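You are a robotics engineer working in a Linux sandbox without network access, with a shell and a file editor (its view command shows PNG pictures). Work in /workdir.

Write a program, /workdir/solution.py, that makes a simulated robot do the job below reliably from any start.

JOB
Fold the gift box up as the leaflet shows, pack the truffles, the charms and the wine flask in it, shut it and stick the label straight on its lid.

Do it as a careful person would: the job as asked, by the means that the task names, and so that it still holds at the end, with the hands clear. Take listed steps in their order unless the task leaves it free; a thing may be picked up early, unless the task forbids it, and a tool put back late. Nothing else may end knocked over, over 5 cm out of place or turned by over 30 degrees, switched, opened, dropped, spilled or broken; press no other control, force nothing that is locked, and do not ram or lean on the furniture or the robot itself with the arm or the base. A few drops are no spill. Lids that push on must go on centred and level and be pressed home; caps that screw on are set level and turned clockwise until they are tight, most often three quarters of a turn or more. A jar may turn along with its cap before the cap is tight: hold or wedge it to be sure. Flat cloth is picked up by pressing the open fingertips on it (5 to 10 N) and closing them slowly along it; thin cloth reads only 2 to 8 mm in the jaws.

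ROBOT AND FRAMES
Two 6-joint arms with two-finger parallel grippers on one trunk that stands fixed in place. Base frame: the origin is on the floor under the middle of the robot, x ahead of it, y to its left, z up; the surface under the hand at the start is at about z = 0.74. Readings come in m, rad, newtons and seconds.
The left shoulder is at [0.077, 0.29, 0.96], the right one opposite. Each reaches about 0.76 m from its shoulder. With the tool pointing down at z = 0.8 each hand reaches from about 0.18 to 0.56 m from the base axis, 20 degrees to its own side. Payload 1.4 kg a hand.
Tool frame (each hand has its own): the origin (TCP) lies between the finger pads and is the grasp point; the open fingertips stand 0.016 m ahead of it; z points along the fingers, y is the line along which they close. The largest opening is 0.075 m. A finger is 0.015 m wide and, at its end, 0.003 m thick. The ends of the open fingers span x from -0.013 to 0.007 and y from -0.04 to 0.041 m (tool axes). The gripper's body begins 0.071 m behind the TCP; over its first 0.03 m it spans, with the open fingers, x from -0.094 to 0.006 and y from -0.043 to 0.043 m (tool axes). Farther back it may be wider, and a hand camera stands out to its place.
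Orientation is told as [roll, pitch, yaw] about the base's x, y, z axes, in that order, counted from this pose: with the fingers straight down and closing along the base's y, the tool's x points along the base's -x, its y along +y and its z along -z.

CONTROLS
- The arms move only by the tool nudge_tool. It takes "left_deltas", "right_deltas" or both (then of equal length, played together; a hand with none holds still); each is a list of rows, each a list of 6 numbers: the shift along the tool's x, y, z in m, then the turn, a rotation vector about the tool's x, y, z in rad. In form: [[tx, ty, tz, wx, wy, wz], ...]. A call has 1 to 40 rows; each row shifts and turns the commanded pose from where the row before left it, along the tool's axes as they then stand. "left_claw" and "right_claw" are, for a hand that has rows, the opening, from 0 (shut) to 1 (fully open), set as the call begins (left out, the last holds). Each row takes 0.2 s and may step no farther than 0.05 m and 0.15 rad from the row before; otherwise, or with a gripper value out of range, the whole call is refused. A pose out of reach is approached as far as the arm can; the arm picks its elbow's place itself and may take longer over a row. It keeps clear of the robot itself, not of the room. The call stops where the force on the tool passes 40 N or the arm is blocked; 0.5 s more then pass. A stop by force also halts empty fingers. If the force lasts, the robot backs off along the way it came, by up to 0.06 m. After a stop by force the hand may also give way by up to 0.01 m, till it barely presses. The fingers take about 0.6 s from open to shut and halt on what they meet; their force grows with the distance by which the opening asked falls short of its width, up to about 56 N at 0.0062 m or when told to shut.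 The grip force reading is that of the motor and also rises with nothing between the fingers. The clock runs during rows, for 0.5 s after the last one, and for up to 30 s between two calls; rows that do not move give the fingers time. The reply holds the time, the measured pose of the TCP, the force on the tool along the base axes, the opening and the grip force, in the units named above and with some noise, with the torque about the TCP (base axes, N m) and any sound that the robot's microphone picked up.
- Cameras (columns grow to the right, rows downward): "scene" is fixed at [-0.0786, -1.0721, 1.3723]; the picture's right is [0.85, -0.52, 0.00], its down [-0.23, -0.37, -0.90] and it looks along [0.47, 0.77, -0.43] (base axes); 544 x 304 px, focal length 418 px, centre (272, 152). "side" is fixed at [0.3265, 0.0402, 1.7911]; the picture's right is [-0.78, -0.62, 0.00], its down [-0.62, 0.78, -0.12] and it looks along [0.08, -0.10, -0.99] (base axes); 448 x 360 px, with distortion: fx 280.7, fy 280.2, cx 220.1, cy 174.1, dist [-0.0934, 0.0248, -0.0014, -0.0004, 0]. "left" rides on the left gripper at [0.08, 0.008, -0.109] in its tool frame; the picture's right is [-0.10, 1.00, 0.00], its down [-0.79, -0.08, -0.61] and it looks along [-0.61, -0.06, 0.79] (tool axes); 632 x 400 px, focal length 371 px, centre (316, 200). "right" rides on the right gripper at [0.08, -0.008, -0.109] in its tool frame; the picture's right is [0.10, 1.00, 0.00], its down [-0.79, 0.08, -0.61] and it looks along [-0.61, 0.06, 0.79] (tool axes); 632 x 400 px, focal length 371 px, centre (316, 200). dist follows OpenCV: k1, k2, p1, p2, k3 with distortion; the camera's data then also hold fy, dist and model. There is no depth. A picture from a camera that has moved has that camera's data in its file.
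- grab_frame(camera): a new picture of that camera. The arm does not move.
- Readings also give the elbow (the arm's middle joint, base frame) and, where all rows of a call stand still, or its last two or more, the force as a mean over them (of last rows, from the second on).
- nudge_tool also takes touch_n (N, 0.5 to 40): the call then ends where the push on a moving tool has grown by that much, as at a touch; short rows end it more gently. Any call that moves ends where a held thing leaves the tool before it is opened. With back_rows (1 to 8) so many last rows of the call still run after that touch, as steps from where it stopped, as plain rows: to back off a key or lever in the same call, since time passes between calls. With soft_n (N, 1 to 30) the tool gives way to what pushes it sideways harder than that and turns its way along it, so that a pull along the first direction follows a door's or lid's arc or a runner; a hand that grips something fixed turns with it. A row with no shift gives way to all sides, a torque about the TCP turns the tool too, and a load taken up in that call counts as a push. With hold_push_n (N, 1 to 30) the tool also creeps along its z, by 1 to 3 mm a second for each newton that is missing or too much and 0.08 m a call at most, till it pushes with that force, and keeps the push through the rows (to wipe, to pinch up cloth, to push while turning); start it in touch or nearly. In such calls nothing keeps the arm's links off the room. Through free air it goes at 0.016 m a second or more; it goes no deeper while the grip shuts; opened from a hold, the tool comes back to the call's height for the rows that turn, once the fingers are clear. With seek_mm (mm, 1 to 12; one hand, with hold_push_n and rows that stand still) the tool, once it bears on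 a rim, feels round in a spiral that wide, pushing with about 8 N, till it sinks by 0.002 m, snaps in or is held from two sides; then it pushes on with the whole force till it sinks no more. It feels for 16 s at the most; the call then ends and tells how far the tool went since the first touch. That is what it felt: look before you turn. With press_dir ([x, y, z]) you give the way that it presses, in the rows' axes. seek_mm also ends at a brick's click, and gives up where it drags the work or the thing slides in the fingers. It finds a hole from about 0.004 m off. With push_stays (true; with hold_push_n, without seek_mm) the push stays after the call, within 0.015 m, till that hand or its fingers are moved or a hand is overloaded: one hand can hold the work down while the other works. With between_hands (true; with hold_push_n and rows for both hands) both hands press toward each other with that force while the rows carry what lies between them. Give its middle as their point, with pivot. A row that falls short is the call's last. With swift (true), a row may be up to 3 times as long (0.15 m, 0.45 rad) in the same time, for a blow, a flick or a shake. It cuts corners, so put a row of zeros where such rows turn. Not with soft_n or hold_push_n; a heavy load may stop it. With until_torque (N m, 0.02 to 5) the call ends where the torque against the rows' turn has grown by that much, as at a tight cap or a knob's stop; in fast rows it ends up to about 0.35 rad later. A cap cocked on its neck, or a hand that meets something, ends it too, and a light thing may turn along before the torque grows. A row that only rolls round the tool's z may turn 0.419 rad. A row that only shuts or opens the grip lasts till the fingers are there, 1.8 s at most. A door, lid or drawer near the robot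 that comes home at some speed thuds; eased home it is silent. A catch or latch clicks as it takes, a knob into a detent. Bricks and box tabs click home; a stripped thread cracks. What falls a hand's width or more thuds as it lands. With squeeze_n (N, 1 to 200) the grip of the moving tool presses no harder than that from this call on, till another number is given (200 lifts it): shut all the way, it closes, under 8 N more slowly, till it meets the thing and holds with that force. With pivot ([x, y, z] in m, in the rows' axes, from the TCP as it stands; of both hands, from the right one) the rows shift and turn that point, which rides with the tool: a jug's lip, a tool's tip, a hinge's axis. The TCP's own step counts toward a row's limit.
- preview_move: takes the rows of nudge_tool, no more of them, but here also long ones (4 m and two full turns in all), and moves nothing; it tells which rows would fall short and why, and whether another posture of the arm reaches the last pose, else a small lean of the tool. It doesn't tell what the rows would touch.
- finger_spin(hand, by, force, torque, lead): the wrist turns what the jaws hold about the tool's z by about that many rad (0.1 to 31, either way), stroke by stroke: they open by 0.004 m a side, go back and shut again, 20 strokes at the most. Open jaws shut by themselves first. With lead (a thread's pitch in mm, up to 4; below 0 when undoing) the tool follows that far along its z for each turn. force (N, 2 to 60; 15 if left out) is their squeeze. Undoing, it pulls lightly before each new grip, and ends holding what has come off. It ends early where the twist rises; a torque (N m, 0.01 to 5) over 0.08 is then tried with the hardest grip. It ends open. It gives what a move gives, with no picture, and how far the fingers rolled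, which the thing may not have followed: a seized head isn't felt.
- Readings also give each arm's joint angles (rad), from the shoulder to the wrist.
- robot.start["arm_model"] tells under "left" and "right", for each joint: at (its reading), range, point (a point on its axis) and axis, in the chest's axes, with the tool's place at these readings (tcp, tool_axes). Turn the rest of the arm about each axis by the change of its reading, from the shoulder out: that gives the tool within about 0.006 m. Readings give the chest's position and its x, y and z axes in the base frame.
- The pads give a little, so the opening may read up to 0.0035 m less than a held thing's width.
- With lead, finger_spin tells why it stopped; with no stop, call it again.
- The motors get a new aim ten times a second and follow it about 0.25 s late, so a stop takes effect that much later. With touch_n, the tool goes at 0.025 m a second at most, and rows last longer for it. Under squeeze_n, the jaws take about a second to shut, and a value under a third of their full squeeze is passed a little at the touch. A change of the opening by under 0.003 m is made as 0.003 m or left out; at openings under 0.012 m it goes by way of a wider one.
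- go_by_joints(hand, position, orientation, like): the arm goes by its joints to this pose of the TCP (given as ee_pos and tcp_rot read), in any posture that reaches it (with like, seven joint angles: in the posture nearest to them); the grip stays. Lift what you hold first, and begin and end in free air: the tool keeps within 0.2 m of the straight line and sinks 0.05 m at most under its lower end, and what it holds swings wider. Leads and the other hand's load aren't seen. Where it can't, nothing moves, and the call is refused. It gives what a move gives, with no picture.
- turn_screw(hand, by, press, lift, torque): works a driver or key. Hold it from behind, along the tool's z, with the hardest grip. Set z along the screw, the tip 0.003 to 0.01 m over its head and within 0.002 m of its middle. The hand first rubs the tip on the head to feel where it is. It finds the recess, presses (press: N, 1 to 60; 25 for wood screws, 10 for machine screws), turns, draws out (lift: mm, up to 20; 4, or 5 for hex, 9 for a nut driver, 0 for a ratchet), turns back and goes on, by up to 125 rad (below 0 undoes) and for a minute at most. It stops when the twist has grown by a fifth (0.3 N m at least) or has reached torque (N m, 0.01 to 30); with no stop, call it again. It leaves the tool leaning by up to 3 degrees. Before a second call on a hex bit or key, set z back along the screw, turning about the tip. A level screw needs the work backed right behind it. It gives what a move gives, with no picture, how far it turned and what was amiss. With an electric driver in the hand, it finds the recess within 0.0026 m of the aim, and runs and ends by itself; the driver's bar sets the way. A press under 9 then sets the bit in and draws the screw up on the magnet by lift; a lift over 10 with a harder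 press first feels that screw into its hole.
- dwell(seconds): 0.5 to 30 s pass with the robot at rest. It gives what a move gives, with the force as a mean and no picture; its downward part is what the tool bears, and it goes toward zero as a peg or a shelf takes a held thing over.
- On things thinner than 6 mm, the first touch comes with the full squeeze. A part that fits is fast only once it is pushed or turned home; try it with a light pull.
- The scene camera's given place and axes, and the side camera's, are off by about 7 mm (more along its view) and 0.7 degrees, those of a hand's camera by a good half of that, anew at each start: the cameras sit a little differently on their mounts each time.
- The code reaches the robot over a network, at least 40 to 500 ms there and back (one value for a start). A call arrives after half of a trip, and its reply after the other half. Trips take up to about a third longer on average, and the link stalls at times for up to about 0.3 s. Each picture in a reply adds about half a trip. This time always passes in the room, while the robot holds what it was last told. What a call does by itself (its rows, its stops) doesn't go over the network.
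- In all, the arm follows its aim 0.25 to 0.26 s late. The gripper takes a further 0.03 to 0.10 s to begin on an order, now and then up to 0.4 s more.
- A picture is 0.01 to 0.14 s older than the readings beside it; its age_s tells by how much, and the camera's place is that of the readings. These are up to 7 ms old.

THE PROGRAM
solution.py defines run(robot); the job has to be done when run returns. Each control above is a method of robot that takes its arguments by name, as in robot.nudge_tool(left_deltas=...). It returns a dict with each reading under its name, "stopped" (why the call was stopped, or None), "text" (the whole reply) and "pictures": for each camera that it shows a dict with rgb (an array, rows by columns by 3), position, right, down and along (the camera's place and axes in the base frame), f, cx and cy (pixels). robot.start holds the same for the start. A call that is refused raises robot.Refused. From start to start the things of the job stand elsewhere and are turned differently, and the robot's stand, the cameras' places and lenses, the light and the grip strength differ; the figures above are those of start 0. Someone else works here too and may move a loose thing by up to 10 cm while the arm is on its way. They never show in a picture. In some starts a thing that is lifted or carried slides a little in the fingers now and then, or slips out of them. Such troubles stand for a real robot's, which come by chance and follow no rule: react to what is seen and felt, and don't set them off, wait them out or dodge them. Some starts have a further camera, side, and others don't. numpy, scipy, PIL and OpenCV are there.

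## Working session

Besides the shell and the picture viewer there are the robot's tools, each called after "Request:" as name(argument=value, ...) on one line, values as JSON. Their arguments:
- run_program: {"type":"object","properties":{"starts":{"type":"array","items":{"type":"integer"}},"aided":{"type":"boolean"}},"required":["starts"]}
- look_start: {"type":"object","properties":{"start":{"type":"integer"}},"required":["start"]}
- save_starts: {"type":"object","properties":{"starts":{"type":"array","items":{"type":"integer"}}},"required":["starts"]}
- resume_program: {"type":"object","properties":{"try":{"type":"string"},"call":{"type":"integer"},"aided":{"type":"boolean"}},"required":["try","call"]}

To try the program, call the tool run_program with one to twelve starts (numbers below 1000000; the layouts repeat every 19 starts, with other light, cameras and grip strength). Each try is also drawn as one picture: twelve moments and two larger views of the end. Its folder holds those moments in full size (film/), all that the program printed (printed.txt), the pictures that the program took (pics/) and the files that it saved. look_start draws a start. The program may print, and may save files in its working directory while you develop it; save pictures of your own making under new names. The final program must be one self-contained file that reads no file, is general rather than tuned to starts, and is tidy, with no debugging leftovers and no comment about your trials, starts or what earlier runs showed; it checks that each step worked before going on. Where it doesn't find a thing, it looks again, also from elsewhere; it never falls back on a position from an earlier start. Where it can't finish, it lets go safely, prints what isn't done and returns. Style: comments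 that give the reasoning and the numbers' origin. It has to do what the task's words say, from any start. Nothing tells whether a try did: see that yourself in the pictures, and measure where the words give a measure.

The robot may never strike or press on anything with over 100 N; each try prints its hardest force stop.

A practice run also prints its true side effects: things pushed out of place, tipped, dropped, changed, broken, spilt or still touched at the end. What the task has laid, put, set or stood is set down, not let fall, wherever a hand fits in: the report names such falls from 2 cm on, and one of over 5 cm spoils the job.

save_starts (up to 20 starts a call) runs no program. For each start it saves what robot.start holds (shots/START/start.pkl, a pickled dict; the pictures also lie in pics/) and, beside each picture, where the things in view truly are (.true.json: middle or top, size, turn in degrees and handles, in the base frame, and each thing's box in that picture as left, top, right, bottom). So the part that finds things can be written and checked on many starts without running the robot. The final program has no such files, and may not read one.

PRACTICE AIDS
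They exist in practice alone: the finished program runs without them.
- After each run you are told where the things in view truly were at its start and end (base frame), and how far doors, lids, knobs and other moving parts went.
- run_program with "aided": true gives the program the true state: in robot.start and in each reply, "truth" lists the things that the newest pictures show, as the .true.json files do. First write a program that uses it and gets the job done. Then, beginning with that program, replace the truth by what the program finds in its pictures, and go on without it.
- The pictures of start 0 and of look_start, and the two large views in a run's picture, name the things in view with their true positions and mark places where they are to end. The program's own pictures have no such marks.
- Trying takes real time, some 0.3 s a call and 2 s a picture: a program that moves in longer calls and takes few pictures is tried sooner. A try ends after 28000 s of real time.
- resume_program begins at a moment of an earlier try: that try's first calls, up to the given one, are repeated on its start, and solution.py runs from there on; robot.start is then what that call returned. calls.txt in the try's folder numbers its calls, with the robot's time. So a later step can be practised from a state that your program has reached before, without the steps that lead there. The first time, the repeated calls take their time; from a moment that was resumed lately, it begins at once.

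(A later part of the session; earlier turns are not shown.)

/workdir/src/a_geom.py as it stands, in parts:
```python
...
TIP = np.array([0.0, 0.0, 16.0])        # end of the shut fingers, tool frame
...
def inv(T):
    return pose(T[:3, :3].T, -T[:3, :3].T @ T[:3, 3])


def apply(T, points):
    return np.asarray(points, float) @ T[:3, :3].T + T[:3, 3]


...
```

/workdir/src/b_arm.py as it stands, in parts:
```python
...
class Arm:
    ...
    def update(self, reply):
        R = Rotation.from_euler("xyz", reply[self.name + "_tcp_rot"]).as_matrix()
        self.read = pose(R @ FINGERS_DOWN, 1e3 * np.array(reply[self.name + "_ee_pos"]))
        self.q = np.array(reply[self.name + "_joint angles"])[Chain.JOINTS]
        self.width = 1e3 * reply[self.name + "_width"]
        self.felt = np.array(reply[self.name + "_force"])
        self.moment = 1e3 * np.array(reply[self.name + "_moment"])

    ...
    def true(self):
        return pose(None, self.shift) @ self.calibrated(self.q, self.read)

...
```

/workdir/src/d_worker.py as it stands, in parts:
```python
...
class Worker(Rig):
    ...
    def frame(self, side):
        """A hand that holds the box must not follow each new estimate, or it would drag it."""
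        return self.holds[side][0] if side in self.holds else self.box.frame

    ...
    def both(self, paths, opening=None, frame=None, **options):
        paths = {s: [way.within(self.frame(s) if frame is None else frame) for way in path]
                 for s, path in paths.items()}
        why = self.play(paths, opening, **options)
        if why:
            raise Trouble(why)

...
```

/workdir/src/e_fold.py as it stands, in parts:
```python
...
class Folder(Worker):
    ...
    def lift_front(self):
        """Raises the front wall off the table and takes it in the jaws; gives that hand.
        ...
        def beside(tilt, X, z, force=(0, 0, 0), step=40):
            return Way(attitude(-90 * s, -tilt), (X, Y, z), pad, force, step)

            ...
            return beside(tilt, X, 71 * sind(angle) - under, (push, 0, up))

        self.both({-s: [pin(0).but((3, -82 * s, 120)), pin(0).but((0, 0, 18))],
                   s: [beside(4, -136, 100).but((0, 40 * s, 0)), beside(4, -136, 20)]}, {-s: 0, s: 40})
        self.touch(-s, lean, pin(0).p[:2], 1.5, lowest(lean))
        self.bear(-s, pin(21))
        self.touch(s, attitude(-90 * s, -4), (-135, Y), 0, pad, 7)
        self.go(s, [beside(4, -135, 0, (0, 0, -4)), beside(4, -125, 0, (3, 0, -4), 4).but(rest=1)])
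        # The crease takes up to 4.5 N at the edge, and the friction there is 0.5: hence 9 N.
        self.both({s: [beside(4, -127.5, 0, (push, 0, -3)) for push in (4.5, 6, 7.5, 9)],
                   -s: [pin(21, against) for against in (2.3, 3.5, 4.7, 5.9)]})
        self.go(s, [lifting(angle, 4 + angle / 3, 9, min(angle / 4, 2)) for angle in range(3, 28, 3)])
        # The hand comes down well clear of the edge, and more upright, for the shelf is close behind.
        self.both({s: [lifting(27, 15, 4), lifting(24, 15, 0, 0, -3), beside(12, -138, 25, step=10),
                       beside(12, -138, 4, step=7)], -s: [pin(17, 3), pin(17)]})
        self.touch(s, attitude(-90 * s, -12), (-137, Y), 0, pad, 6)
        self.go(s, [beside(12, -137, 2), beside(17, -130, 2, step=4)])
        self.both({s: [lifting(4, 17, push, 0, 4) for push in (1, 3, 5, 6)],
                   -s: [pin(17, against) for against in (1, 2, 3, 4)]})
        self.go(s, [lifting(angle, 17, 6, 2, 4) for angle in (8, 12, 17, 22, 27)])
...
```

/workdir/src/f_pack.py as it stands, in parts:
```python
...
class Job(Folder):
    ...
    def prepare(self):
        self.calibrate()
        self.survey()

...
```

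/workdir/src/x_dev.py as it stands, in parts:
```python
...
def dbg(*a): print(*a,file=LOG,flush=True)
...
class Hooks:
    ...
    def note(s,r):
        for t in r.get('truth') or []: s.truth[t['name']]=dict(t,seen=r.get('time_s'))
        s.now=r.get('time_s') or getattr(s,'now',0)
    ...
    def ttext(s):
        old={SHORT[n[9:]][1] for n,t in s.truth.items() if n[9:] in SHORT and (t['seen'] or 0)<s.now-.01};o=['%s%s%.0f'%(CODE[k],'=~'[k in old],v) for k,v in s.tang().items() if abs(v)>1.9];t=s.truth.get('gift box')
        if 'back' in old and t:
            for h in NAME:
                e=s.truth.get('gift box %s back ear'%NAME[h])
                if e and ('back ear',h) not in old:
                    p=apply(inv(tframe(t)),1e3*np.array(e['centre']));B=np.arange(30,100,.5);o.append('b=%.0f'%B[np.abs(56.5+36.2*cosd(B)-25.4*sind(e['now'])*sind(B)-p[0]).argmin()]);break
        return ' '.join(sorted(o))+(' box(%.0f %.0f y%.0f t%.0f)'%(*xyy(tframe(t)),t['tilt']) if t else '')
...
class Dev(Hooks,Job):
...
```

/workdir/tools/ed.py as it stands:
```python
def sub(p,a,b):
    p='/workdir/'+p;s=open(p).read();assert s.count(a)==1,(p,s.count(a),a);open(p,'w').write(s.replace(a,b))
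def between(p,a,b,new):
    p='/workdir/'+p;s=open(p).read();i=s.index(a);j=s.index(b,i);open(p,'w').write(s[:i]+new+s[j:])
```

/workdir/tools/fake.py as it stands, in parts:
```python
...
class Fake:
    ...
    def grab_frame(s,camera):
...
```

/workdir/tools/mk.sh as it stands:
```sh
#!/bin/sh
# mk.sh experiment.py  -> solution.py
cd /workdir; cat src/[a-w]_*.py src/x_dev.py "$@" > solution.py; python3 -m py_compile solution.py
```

Request:
resume_program(try="157_start275", call=33, aided=true)

```text
start 275: the program ran to its end; ended at 133 s after 82 calls; force stops 0; side effects: gift box front is still touched; picture: runs/158_start275/film.png
truly, at the start (base frame, m): gift box middle [0.432, -0.109, 0.741], turned -71.0 degrees; truffles middle [0.419, 0.245, 0.753], turned -94.0 degrees; gift box inside top [0.436, -0.108, 0.743], turned -71.0 degrees; charms middle [0.335, 0.251, 0.753], turned -94.0 degrees; wine flask middle [0.504, 0.239, 0.755], turned -4.0 degrees; label middle [0.365, -0.444, 0.815], turned -109.0 degrees; gift box left inner wall middle [0.364, 0.085, 0.741], turned to 0.0 degrees (shut 90.0, open 0.0); gift tray middle [0.419, 0.245, 0.746], turned -94.0 degrees; gift box left wall top middle [0.377, 0.049, 0.741], turned to 0.0 degrees (shut 90.0, open 0.0); gift box front wall middle [0.345, -0.139, 0.741], turned to 0.0 degrees (shut 90.0, open 0.0); gift box left front ear middle [0.309, -0.03, 0.741], turned to -0.0 degrees (shut 90.0, open 0.0); gift box left outer wall middle [0.39, 0.013, 0.741], turned to -0.0 degrees (shut 90.0, open 0.0); gift box left back ear middle [0.48, 0.029, 0.741], turned to 0.0 degrees (shut 90.0, open 0.0); gift box right front ear middle [0.384, -0.248, 0.741], turned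 to -0.0 degrees (shut 90.0, open 0.0); gift box right outer wall middle [0.475, -0.231, 0.741], turned to -0.0 degrees (shut 90.0, open 0.0); gift box left lid wing middle [0.568, 0.053, 0.741], turned to 0.0 degrees (shut 90.0, open 0.0)
truly, at the end (base frame, m): gift box middle [0.436, -0.107, 0.742], turned -70.0 degrees; truffles middle [0.419, 0.245, 0.753], turned -94.0 degrees; gift box inside top [0.44, -0.106, 0.743], turned -70.0 degrees; charms middle [0.335, 0.251, 0.753], turned -94.0 degrees; wine flask middle [0.504, 0.239, 0.755], turned -4.0 degrees; label middle [0.365, -0.444, 0.815], turned -109.0 degrees; gift box right front ear middle [0.411, -0.239, 0.774], turned to 0.0 degrees (shut 90.0, open 0.0); gift box front wall middle [0.372, -0.13, 0.775], turned to 70.5 degrees (shut 90.0, open 0.0); gift box right outer wall middle [0.48, -0.229, 0.742], turned to 0.1 degrees (shut 90.0, open 0.0); gift box right wall top middle [0.493, -0.265, 0.742], turned to -0.1 degrees (shut 90.0, open 0.0); gift box left front ear middle [0.333, -0.022, 0.774], turned to 0.0 degrees (shut 90.0, open 0.0); gift box left wall top middle [0.379, 0.051, 0.742], turned to -0.0 degrees (shut 90.0, open 0.0); gift box left outer wall middle [0.392, 0.014, 0.742], turned to 0.1 degrees (shut 90.0, open 0.0); gift box right inner wall middle [0.506, -0.301, 0.742], turned to -0.0 degrees (shut 90.0, open 0.0); gift box left inner wall middle [0.366, 0.087, 0.742], turned to -0.1 degrees (shut 90.0, open 0.0); gift box right back ear middle [0.56, -0.185, 0.742], turned to 0.1 degrees (shut 90.0, open 0.0)
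truly, parts that move: gift box left inner wall turns from 90 (shut) to 0 (open) degrees: 0 at the start, -0.1 to 0 on the way, -0.1 at the end; gift box left wall top turns from 90 (shut) to 0 (open) degrees: 0 at the start, 0 to 0 on the way, -0 at the end; gift box front wall turns from 90 (shut) to 0 (open) degrees: 0 at the start, 0 to 70.5 on the way, 70.5 at the end; gift box left front ear turns from 90 (shut) to 0 (open) degrees: -0 at the start, -0 to -0 on the way, 0 at the end; gift box left outer wall turns from 90 (shut) to 0 (open) degrees: -0 at the start, -0 to 0.4 on the way, 0.1 at the end; gift box left back ear turns from 90 (shut) to 0 (open) degrees: 0 at the start, 0 to 0 on the way, 0 at the end; gift box right front ear turns from 90 (shut) to 0 (open) degrees: -0 at the start, -0 to -0 on the way, 0 at the end; gift box right outer wall turns from 90 (shut) to 0 (open) degrees: -0 at the start, -0 to 0.1 on the way, 0.1 at the end
```

```bash
cd /workdir; cut -c1-170 runs/158_start275/dbg.txt | sed 's/^ *//; s/box(.*y19 t0)//' | head -70
```

```text
c34 L [ 28 448 170]>[ 28 448 170] F[2 0 0] w75 | b=30 
c35 R [ -60 -150  110]>[ -61 -151  110] F[-2 -2 -1] w75 |  
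look R v18 q0.97  e(0.2 -3.2 y0.5)  sh [-0.5  0.1  0.8]
77 c37 make_room R |  
c38 L [ -3 -12  20]>[ -4 -13  21] F[-4  3  0] w0 R [-136  -48   20]>[-137  -47   19] F[-1  0  1] w40 |  
c39 L [ -3 -12   6]>[ -4 -14   7] F[ 3 -2 -1] w0 |  
c40 L [ -3 -12   2]>[ -4 -10  -1] F[ 1  2 14] w0 |  
c41 L [ -3 -12   2]>[-6 -5 -7] F[-1  2 27] w0 |  
c42 L [ -3 -12   2]>[-5 -4 -8] F[ 0  0 25] w0 |  
c43 L [ -3 -12   2]>[-6 -5 -9] F[-1  0 23] w0 |  
bear [-0.8 -0.5 22.9] dz -4.2
c44 R [-135  -48    4]>[-135  -47    4] F[0 0 1] w40 |  
c45 R [-135  -48    0]>[-137  -45   -1] F[-1  0 11] w40 |  
c48 R [-135  -48    0]>[-137  -46   -1] F[-1  0  6] w40 |  
c50 R [-125  -48    0]>[-124  -46   -1] F[-4 -2  4] w40 |  
c53 R [-127  -48    0]>[-121  -46    0] F[-5 -2  0] w41 L [ -3 -12   2]>[-10  -6  -9] F[ 6  1 22] w0 |  
c55 R [-127  -48    4]>[-122  -45    5] F[-5  0 -3] w41 | F=4 
c57 R [-127  -48    7]>[-121  -45    9] F[-6  0 -2] w41 | F=6 
c59 R [-127  -48   11]>[-121  -46   12] F[-10  -3  -1] w41 | F=10 
c61 R [-126  -48   15]>[-120  -46   15] F[-6 -1 -3] w41 | F=12 
c63 R [-125  -48   18]>[-119  -45   19] F[-7 -1 -3] w41 | F=15 
c65 R [-124  -48   22]>[-118  -45   23] F[-6 -1 -3] w41 | F=18 
c67 R [-123  -48   25]>[-117  -46   27] F[-5  1 -1] w41 | F=22 
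c69 R [-121  -48   29]>[-116  -46   30] F[-6 -1 -1] w41 | F=25 
c71 R [-120  -48   32]>[-113  -46   35] F[-7 -2  0] w41 | F=28 
c74 R [-138  -48    4]>[-139  -47    4] F[-1  0  0] w40 L [ -3 -12   2]>[-5 -8 -6] F[-2  1 18] w0 | F=8 
c76 R [-137  -48    4]>[-138  -47    4] F[ 0 -1  0] w40 | F=8 
c78 R [-137  -48    0]>[-142  -46   -1] F[-3  0 10] w40 | F=7 
c81 R [-137  -48    2]>[-139  -48    1] F[ 0  0 -2] w40 | F=7 
c83 R [-130  -48    2]>[-131  -48    2] F[ 0  0 -3] w40 | F=7 
c86 R [-126  -48    1]>[-121  -47    3] F[-4 -1  2] w41 L [ -3 -12   2]>[-8 -8 -6] F[ 3  2 18] w0 | F=7 
c88 R [-126  -48    6]>[-120  -47    7] F[-6 -2 -1] w41 | F=10 
c90 R [-125  -48   11]>[-119  -47   13] F[-7 -3 -2] w41 | F=14 
c92 R [-123  -48   17]>[-117  -47   19] F[-6 -3 -4] w41 | F=20 
c94 R [-121  -48   23]>[-115  -47   24] F[-6 -1  0] w41 | F=25 
c96 R [-119  -48   28]>[-112  -48   30] F[-6 -2 -1] w41 | F=29 
c99 R [-83 -48  41]>[-99 -50  38] F[-10  -4   3] w41 L [ -3 -12   2]>[-6 -8 -6] F[ 1  1 19] w0 | F=45 box(433 -109 y20 t0)
c101 R [-67 -62  33]>[-80 -57  31] F[-5  1 -2] w21 L [ -3 -12   2]>[ -2 -10  -4] F[ 2 -1 12] w0 | F=49 box(435 -108 y20 t0)
c103 R [-67 -62  33]>[-65 -57  37] F[-1  0  4] w2 | F=70 box(435 -109 y20 t0)
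c105 L [ -3 -12   2]>[ -4 -13   2] F[0 2 0] w0 | F=70 box(435 -109 y20 t0)
c107 L [ 10  70 102]>[ 11  70 100] F[ 2 -1  0] w0 | F=70 box(435 -109 y20 t0)
c110 R [-67 -62  33]>[-66 -58  34] F[ 0 -1  1] w2 | F=70 box(436 -107 y20 t0)
c112 L [-30 150 145]>[-29 148 145] F[ 1 -2  0] w75 | F=70 b=30 box(436 -107 y20 t0)
look L v18 q0.95  e(2.1 -2.9 y0.2)  sh [ 1.4 -0.5 -0.5]
133 c33 lift_front  | F~70 box(436 -107 y20 t0)
```

```bash
cd /workdir; cat > dev/n3.py <<'E'

def run(robot):
    g=robot.g=Dev(robot);g.keep=False
    g.watch=('lift_front',)
    g.prepare()
    try: g.lift_front()
    except Trouble as t: pass
E
tools/mk.sh dev/n3.py; ls runs/157_start275/film; sed -n '38,58p' runs/157_start275/calls.txt | tr '\n' ';'; ls runs/157_start275/*.pkl | grep -v view | head -8 | tr '\n' ' '
```

```text
00_0s.png
01_69s.png
02_108s.png
03_212s.png
04_289s.png
05_434s.png
06_506s.png
07_642s.png
08_717s.png
09_846s.png
10_894s.png
11_960s.png
38 81.1 s nudge_tool;39 83.0 s nudge_tool;40 84.4 s nudge_tool;41 85.7 s nudge_tool;42 86.9 s nudge_tool;43 88.5 s nudge_tool;44 90.2 s nudge_tool;45 91.7 s nudge_tool;46 94.2 s nudge_tool;47 96.2 s nudge_tool;48 97.7 s nudge_tool;49 99.0 s nudge_tool;50 100.7 s nudge_tool;51 102.3 s nudge_tool;52 104.0 s nudge_tool;53 105.8 s nudge_tool;54 107.5 s nudge_tool;55 109.3 s nudge_tool;56 111.4 s nudge_tool;57 114.0 s nudge_tool;58 116.3 s nudge_tool;runs/157_start275/c108.pkl runs/157_start275/c123.pkl runs/157_start275/c128.pkl runs/157_start275/c135.pkl runs/157_start275/c144.pkl runs/157_start275/c153.pkl runs/157_start275/c158.pkl runs/157_start275/c175.pkl 
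```

```bash
cd /workdir; cat > dev/n3.py <<'E'

def run(robot):
    g=robot.g=Dev(robot,'157_start275/c37',45);g.keep=False
    for h,A in g.arm.items():
        A.update(robot.start);T=inv(g.box.frame)@A.true();dbg(h,apply(T,(0,20,16)),apply(T,TIP),g.box.frame[:3,:3].T@A.felt,A.width)
    g.note(robot.grab_frame(camera='scene'));g.note(robot.grab_frame(camera='right'));dbg(g.ttext())
E
tools/mk.sh dev/n3.py
```

```text
(no output)
```

Request:
resume_program(try="157_start275", call=46, aided=true)

```text
start 275: the program ran to its end; ended at 95 s after 2 calls; force stops 0; side effects: gift box is still touched; picture: runs/159_start275/film.png
truly, at the start (base frame, m): gift box middle [0.432, -0.109, 0.741], turned -71.0 degrees; truffles middle [0.419, 0.245, 0.753], turned -94.0 degrees; gift box inside top [0.436, -0.108, 0.743], turned -71.0 degrees; charms middle [0.335, 0.251, 0.753], turned -94.0 degrees; wine flask middle [0.504, 0.239, 0.755], turned -4.0 degrees; label middle [0.365, -0.444, 0.815], turned -109.0 degrees; gift box left inner wall middle [0.364, 0.085, 0.741], turned to 0.0 degrees (shut 90.0, open 0.0); gift tray middle [0.419, 0.245, 0.746], turned -94.0 degrees; gift box left wall top middle [0.377, 0.049, 0.741], turned to 0.0 degrees (shut 90.0, open 0.0); gift box front wall middle [0.345, -0.139, 0.741], turned to 0.0 degrees (shut 90.0, open 0.0); gift box left front ear middle [0.309, -0.03, 0.741], turned to -0.0 degrees (shut 90.0, open 0.0); gift box left outer wall middle [0.39, 0.013, 0.741], turned to -0.0 degrees (shut 90.0, open 0.0); gift box left back ear middle [0.48, 0.029, 0.741], turned to 0.0 degrees (shut 90.0, open 0.0); gift box right front ear middle [0.384, -0.248, 0.741], turned to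 -0.0 degrees (shut 90.0, open 0.0); gift box right outer wall middle [0.475, -0.231, 0.741], turned to -0.0 degrees (shut 90.0, open 0.0); gift box left lid wing middle [0.568, 0.053, 0.741], turned to 0.0 degrees (shut 90.0, open 0.0)
truly, at the end (base frame, m): gift box middle [0.432, -0.109, 0.741], turned -71.0 degrees; truffles middle [0.419, 0.245, 0.753], turned -94.0 degrees; gift box inside top [0.436, -0.108, 0.743], turned -71.0 degrees; charms middle [0.335, 0.251, 0.753], turned -94.0 degrees; wine flask middle [0.504, 0.239, 0.755], turned -4.0 degrees; label middle [0.365, -0.444, 0.815], turned -109.0 degrees; gift box front wall middle [0.346, -0.139, 0.742], turned to 0.6 degrees (shut 90.0, open 0.0); gift box back wall middle [0.519, -0.079, 0.741], turned to 0.0 degrees (shut 90.0, open 0.0); gift box right front ear middle [0.385, -0.248, 0.742], turned to 0.0 degrees (shut 90.0, open 0.0); gift box right outer wall middle [0.475, -0.231, 0.742], turned to 0.1 degrees (shut 90.0, open 0.0); gift box left outer wall middle [0.39, 0.013, 0.741], turned to 0.0 degrees (shut 90.0, open 0.0); gift box right back ear middle [0.556, -0.188, 0.742], turned to 0.0 degrees (shut 90.0, open 0.0); gift box left back ear middle [0.48, 0.03, 0.742], turned to 0.0 degrees (shut 90.0, open 0.0); gift box left front ear middle [0.309, -0.03, 0.742], turned to 0.0 degrees (shut 90.0, open 0.0); gift box right wall top middle [0.488, -0.267, 0.742], turned to -0.0 degrees (shut 90.0, open 0.0); gift box left wall top middle [0.377, 0.049, 0.742], turned to -0.0 degrees (shut 90.0, open 0.0)
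truly, parts that move: gift box left inner wall turns from 90 (shut) to 0 (open) degrees: 0 at the start, 0 to 0 on the way, 0 at the end; gift box left wall top turns from 90 (shut) to 0 (open) degrees: 0 at the start, 0 to 0 on the way, -0 at the end; gift box front wall turns from 90 (shut) to 0 (open) degrees: 0 at the start, 0 to 0.6 on the way, 0.6 at the end; gift box left front ear turns from 90 (shut) to 0 (open) degrees: -0 at the start, -0 to -0 on the way, 0 at the end; gift box left outer wall turns from 90 (shut) to 0 (open) degrees: -0 at the start, -0 to -0 on the way, 0 at the end; gift box left back ear turns from 90 (shut) to 0 (open) degrees: 0 at the start, 0 to 0 on the way, 0 at the end; gift box right front ear turns from 90 (shut) to 0 (open) degrees: -0 at the start, -0 to -0 on the way, 0 at the end; gift box right outer wall turns from 90 (shut) to 0 (open) degrees: -0 at the start, -0 to 0.2 on the way, 0.1 at the end
```

```bash
cd /workdir; cat runs/159_start275/dbg.txt
```

```text
1 [  6.3   0.2 -12.9] [-8.0 -9.4 -2.7] [ 5.1  0.7 22.1] 0.0
-1 [-65.8 -44.0  49.4] [-47.6 -43.2  57.7] [ 1.4 -0.2 -1.4] 40.0
 box(432 -109 y19 t0)
```

Request:
resume_program(try="157_start275", call=45, aided=true)

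```text
start 275: the program ran to its end; ended at 92 s after 2 calls; force stops 0; side effects: gift box is still touched; gift box front is still touched; picture: runs/160_start275/film.png
truly, at the start (base frame, m): gift box middle [0.432, -0.109, 0.741], turned -71.0 degrees; truffles middle [0.419, 0.245, 0.753], turned -94.0 degrees; gift box inside top [0.436, -0.108, 0.743], turned -71.0 degrees; charms middle [0.335, 0.251, 0.753], turned -94.0 degrees; wine flask middle [0.504, 0.239, 0.755], turned -4.0 degrees; label middle [0.365, -0.444, 0.815], turned -109.0 degrees; gift box left inner wall middle [0.364, 0.085, 0.741], turned to 0.0 degrees (shut 90.0, open 0.0); gift tray middle [0.419, 0.245, 0.746], turned -94.0 degrees; gift box left wall top middle [0.377, 0.049, 0.741], turned to 0.0 degrees (shut 90.0, open 0.0); gift box front wall middle [0.345, -0.139, 0.741], turned to 0.0 degrees (shut 90.0, open 0.0); gift box left front ear middle [0.309, -0.03, 0.741], turned to -0.0 degrees (shut 90.0, open 0.0); gift box left outer wall middle [0.39, 0.013, 0.741], turned to -0.0 degrees (shut 90.0, open 0.0); gift box left back ear middle [0.48, 0.029, 0.741], turned to 0.0 degrees (shut 90.0, open 0.0); gift box right front ear middle [0.384, -0.248, 0.741], turned to -0.0 degrees (shut 90.0, open 0.0); gift box right outer wall middle [0.475, -0.231, 0.741], turned to -0.0 degrees (shut 90.0, open 0.0); gift box left lid wing middle [0.568, 0.053, 0.741], turned to 0.0 degrees (shut 90.0, open 0.0)
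truly, at the end (base frame, m): gift box middle [0.432, -0.109, 0.741], turned -71.0 degrees; truffles middle [0.419, 0.245, 0.753], turned -94.0 degrees; gift box inside top [0.436, -0.108, 0.743], turned -71.0 degrees; charms middle [0.335, 0.251, 0.753], turned -94.0 degrees; wine flask middle [0.504, 0.239, 0.755], turned -4.0 degrees; label middle [0.365, -0.444, 0.815], turned -109.0 degrees; gift box front wall middle [0.346, -0.139, 0.741], turned to 0.0 degrees (shut 90.0, open 0.0); gift box right front ear middle [0.385, -0.248, 0.742], turned to 0.0 degrees (shut 90.0, open 0.0); gift box back wall middle [0.519, -0.079, 0.742], turned to 0.0 degrees (shut 90.0, open 0.0); gift box right outer wall middle [0.475, -0.231, 0.742], turned to 0.2 degrees (shut 90.0, open 0.0); gift box left outer wall middle [0.39, 0.013, 0.741], turned to 0.0 degrees (shut 90.0, open 0.0); gift box right back ear middle [0.556, -0.188, 0.742], turned to 0.0 degrees (shut 90.0, open 0.0); gift box left back ear middle [0.48, 0.03, 0.742], turned to 0.0 degrees (shut 90.0, open 0.0); gift box left front ear middle [0.309, -0.03, 0.742], turned to 0.0 degrees (shut 90.0, open 0.0); gift box right wall top middle [0.488, -0.267, 0.742], turned to -0.0 degrees (shut 90.0, open 0.0); gift box left wall top middle [0.377, 0.049, 0.742], turned to -0.0 degrees (shut 90.0, open 0.0)
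truly, parts that move: gift box left inner wall turns from 90 (shut) to 0 (open) degrees: 0 at the start, 0 to 0 on the way, 0 at the end; gift box left wall top turns from 90 (shut) to 0 (open) degrees: 0 at the start, 0 to 0 on the way, -0 at the end; gift box front wall turns from 90 (shut) to 0 (open) degrees: 0 at the start, 0 to 0 on the way, 0 at the end; gift box left front ear turns from 90 (shut) to 0 (open) degrees: -0 at the start, -0 to -0 on the way, 0 at the end; gift box left outer wall turns from 90 (shut) to 0 (open) degrees: -0 at the start, -0 to -0 on the way, 0 at the end; gift box left back ear turns from 90 (shut) to 0 (open) degrees: 0 at the start, 0 to 0 on the way, 0 at the end; gift box right front ear turns from 90 (shut) to 0 (open) degrees: -0 at the start, -0 to -0 on the way, 0 at the end; gift box right outer wall turns from 90 (shut) to 0 (open) degrees: -0 at the start, -0 to 0.2 on the way, 0.2 at the end
```

```bash
cd /workdir; cat runs/160_start275/dbg.txt
```

```text
1 [  6.5   0.2 -12.9] [-7.8 -9.4 -2.7] [ 4.9  0.9 22.4] 0.0
-1 [-121.9  -45.4    0.8] [-101.9  -45.2    2.6] [-11.1   0.1   0.9] 40.800000000000004
 box(432 -109 y19 t0)
```

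```bash
cd /workdir; tools/py - <<'E'
from ed import *
sub('src/e_fold.py','''        # The crease takes up to 4.5 N at the edge, and the friction there is 0.5: hence 9 N.
        self.both({s: [beside(4, -127.5, 0, (push, 0, -3)) for push in (4.5, 6, 7.5, 9)],
''','''        # The crease takes up to 4.5 N at the edge, and the friction there is 0.5: hence 9 N.
        # The push would lift the fingertip off the table and over the edge, so it bears down too.
        self.both({s: [beside(4, -127.5, 0, (push, 0, -2 - push / 2)) for push in (4.5, 6, 7.5, 9)],
''')
E
cat > dev/n3.py <<'E'

def run(robot):
    g=robot.g=Dev(robot);g.keep=False
    g.watch=('lift_front',)
    g.prepare()
    try: g.lift_front()
    except Trouble as t: pass
E
tools/mk.sh dev/n3.py; sed -n '38,56p' runs/151_start273/calls.txt | tr '\n' ';'; grep -n "stopped in row\|lift_front\|make_room\|bear" runs/131_start*/dbg.txt runs/142*/dbg.txt runs/144*/dbg.txt | grep -B3 "lift_front.*TROUBLE" | cut -c1-250 | sed 's/: the force on.*one//; s/runs.//'
```

```text
38 84.1 s nudge_tool;39 86.1 s nudge_tool;40 87.7 s nudge_tool;41 89.0 s nudge_tool;42 90.8 s nudge_tool;43 92.6 s nudge_tool;44 94.2 s nudge_tool;45 96.8 s nudge_tool;46 99.0 s nudge_tool;47 100.6 s nudge_tool;48 102.0 s nudge_tool;49 103.7 s nudge_tool;50 105.5 s nudge_tool;51 107.2 s nudge_tool;52 108.4 s nudge_tool;53 111.4 s nudge_tool;54 113.8 s nudge_tool;55 116.0 s nudge_tool;56 119.0 s nudge_tool;131_start231/dbg.txt:10:126 c33 lift_front  | F~71 box(360 -78 y-26 t0)
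131_start232/dbg.txt:5:85 c37 make_room R | b=30 box(364 -130 y27 t0)
131_start232/dbg.txt:7:91 c46 make_room R |  box(364 -130 y27 t0)
131_start232/dbg.txt:8:116 c33 lift_front  TROUBLE the jaws have missed it |  box(364 -131 y28 t0)
131_start232/dbg.txt:10:126 c67 make_room R |  box(364 -131 y28 t0)
131_start232/dbg.txt:11:   !! stopped in row 2 (left hand)
131_start232/dbg.txt:12:148 c63 lift_front  TROUBLE stopped in row 2 (left hand) | F=16 box(367 -131 y28 t0)
--
131_start232/dbg.txt:16:   FF c89 lift_front L [ 0  2 30]
131_start232/dbg.txt:17:   FF c90 lift_front L [ 0  3 30]
131_start232/dbg.txt:18:   !! stopped in row 4 (left hand)
131_start232/dbg.txt:19:169 c82 lift_front  TROUBLE stopped in row 4 (left hand) | F=3 box(365 -132 y28 t0)
```

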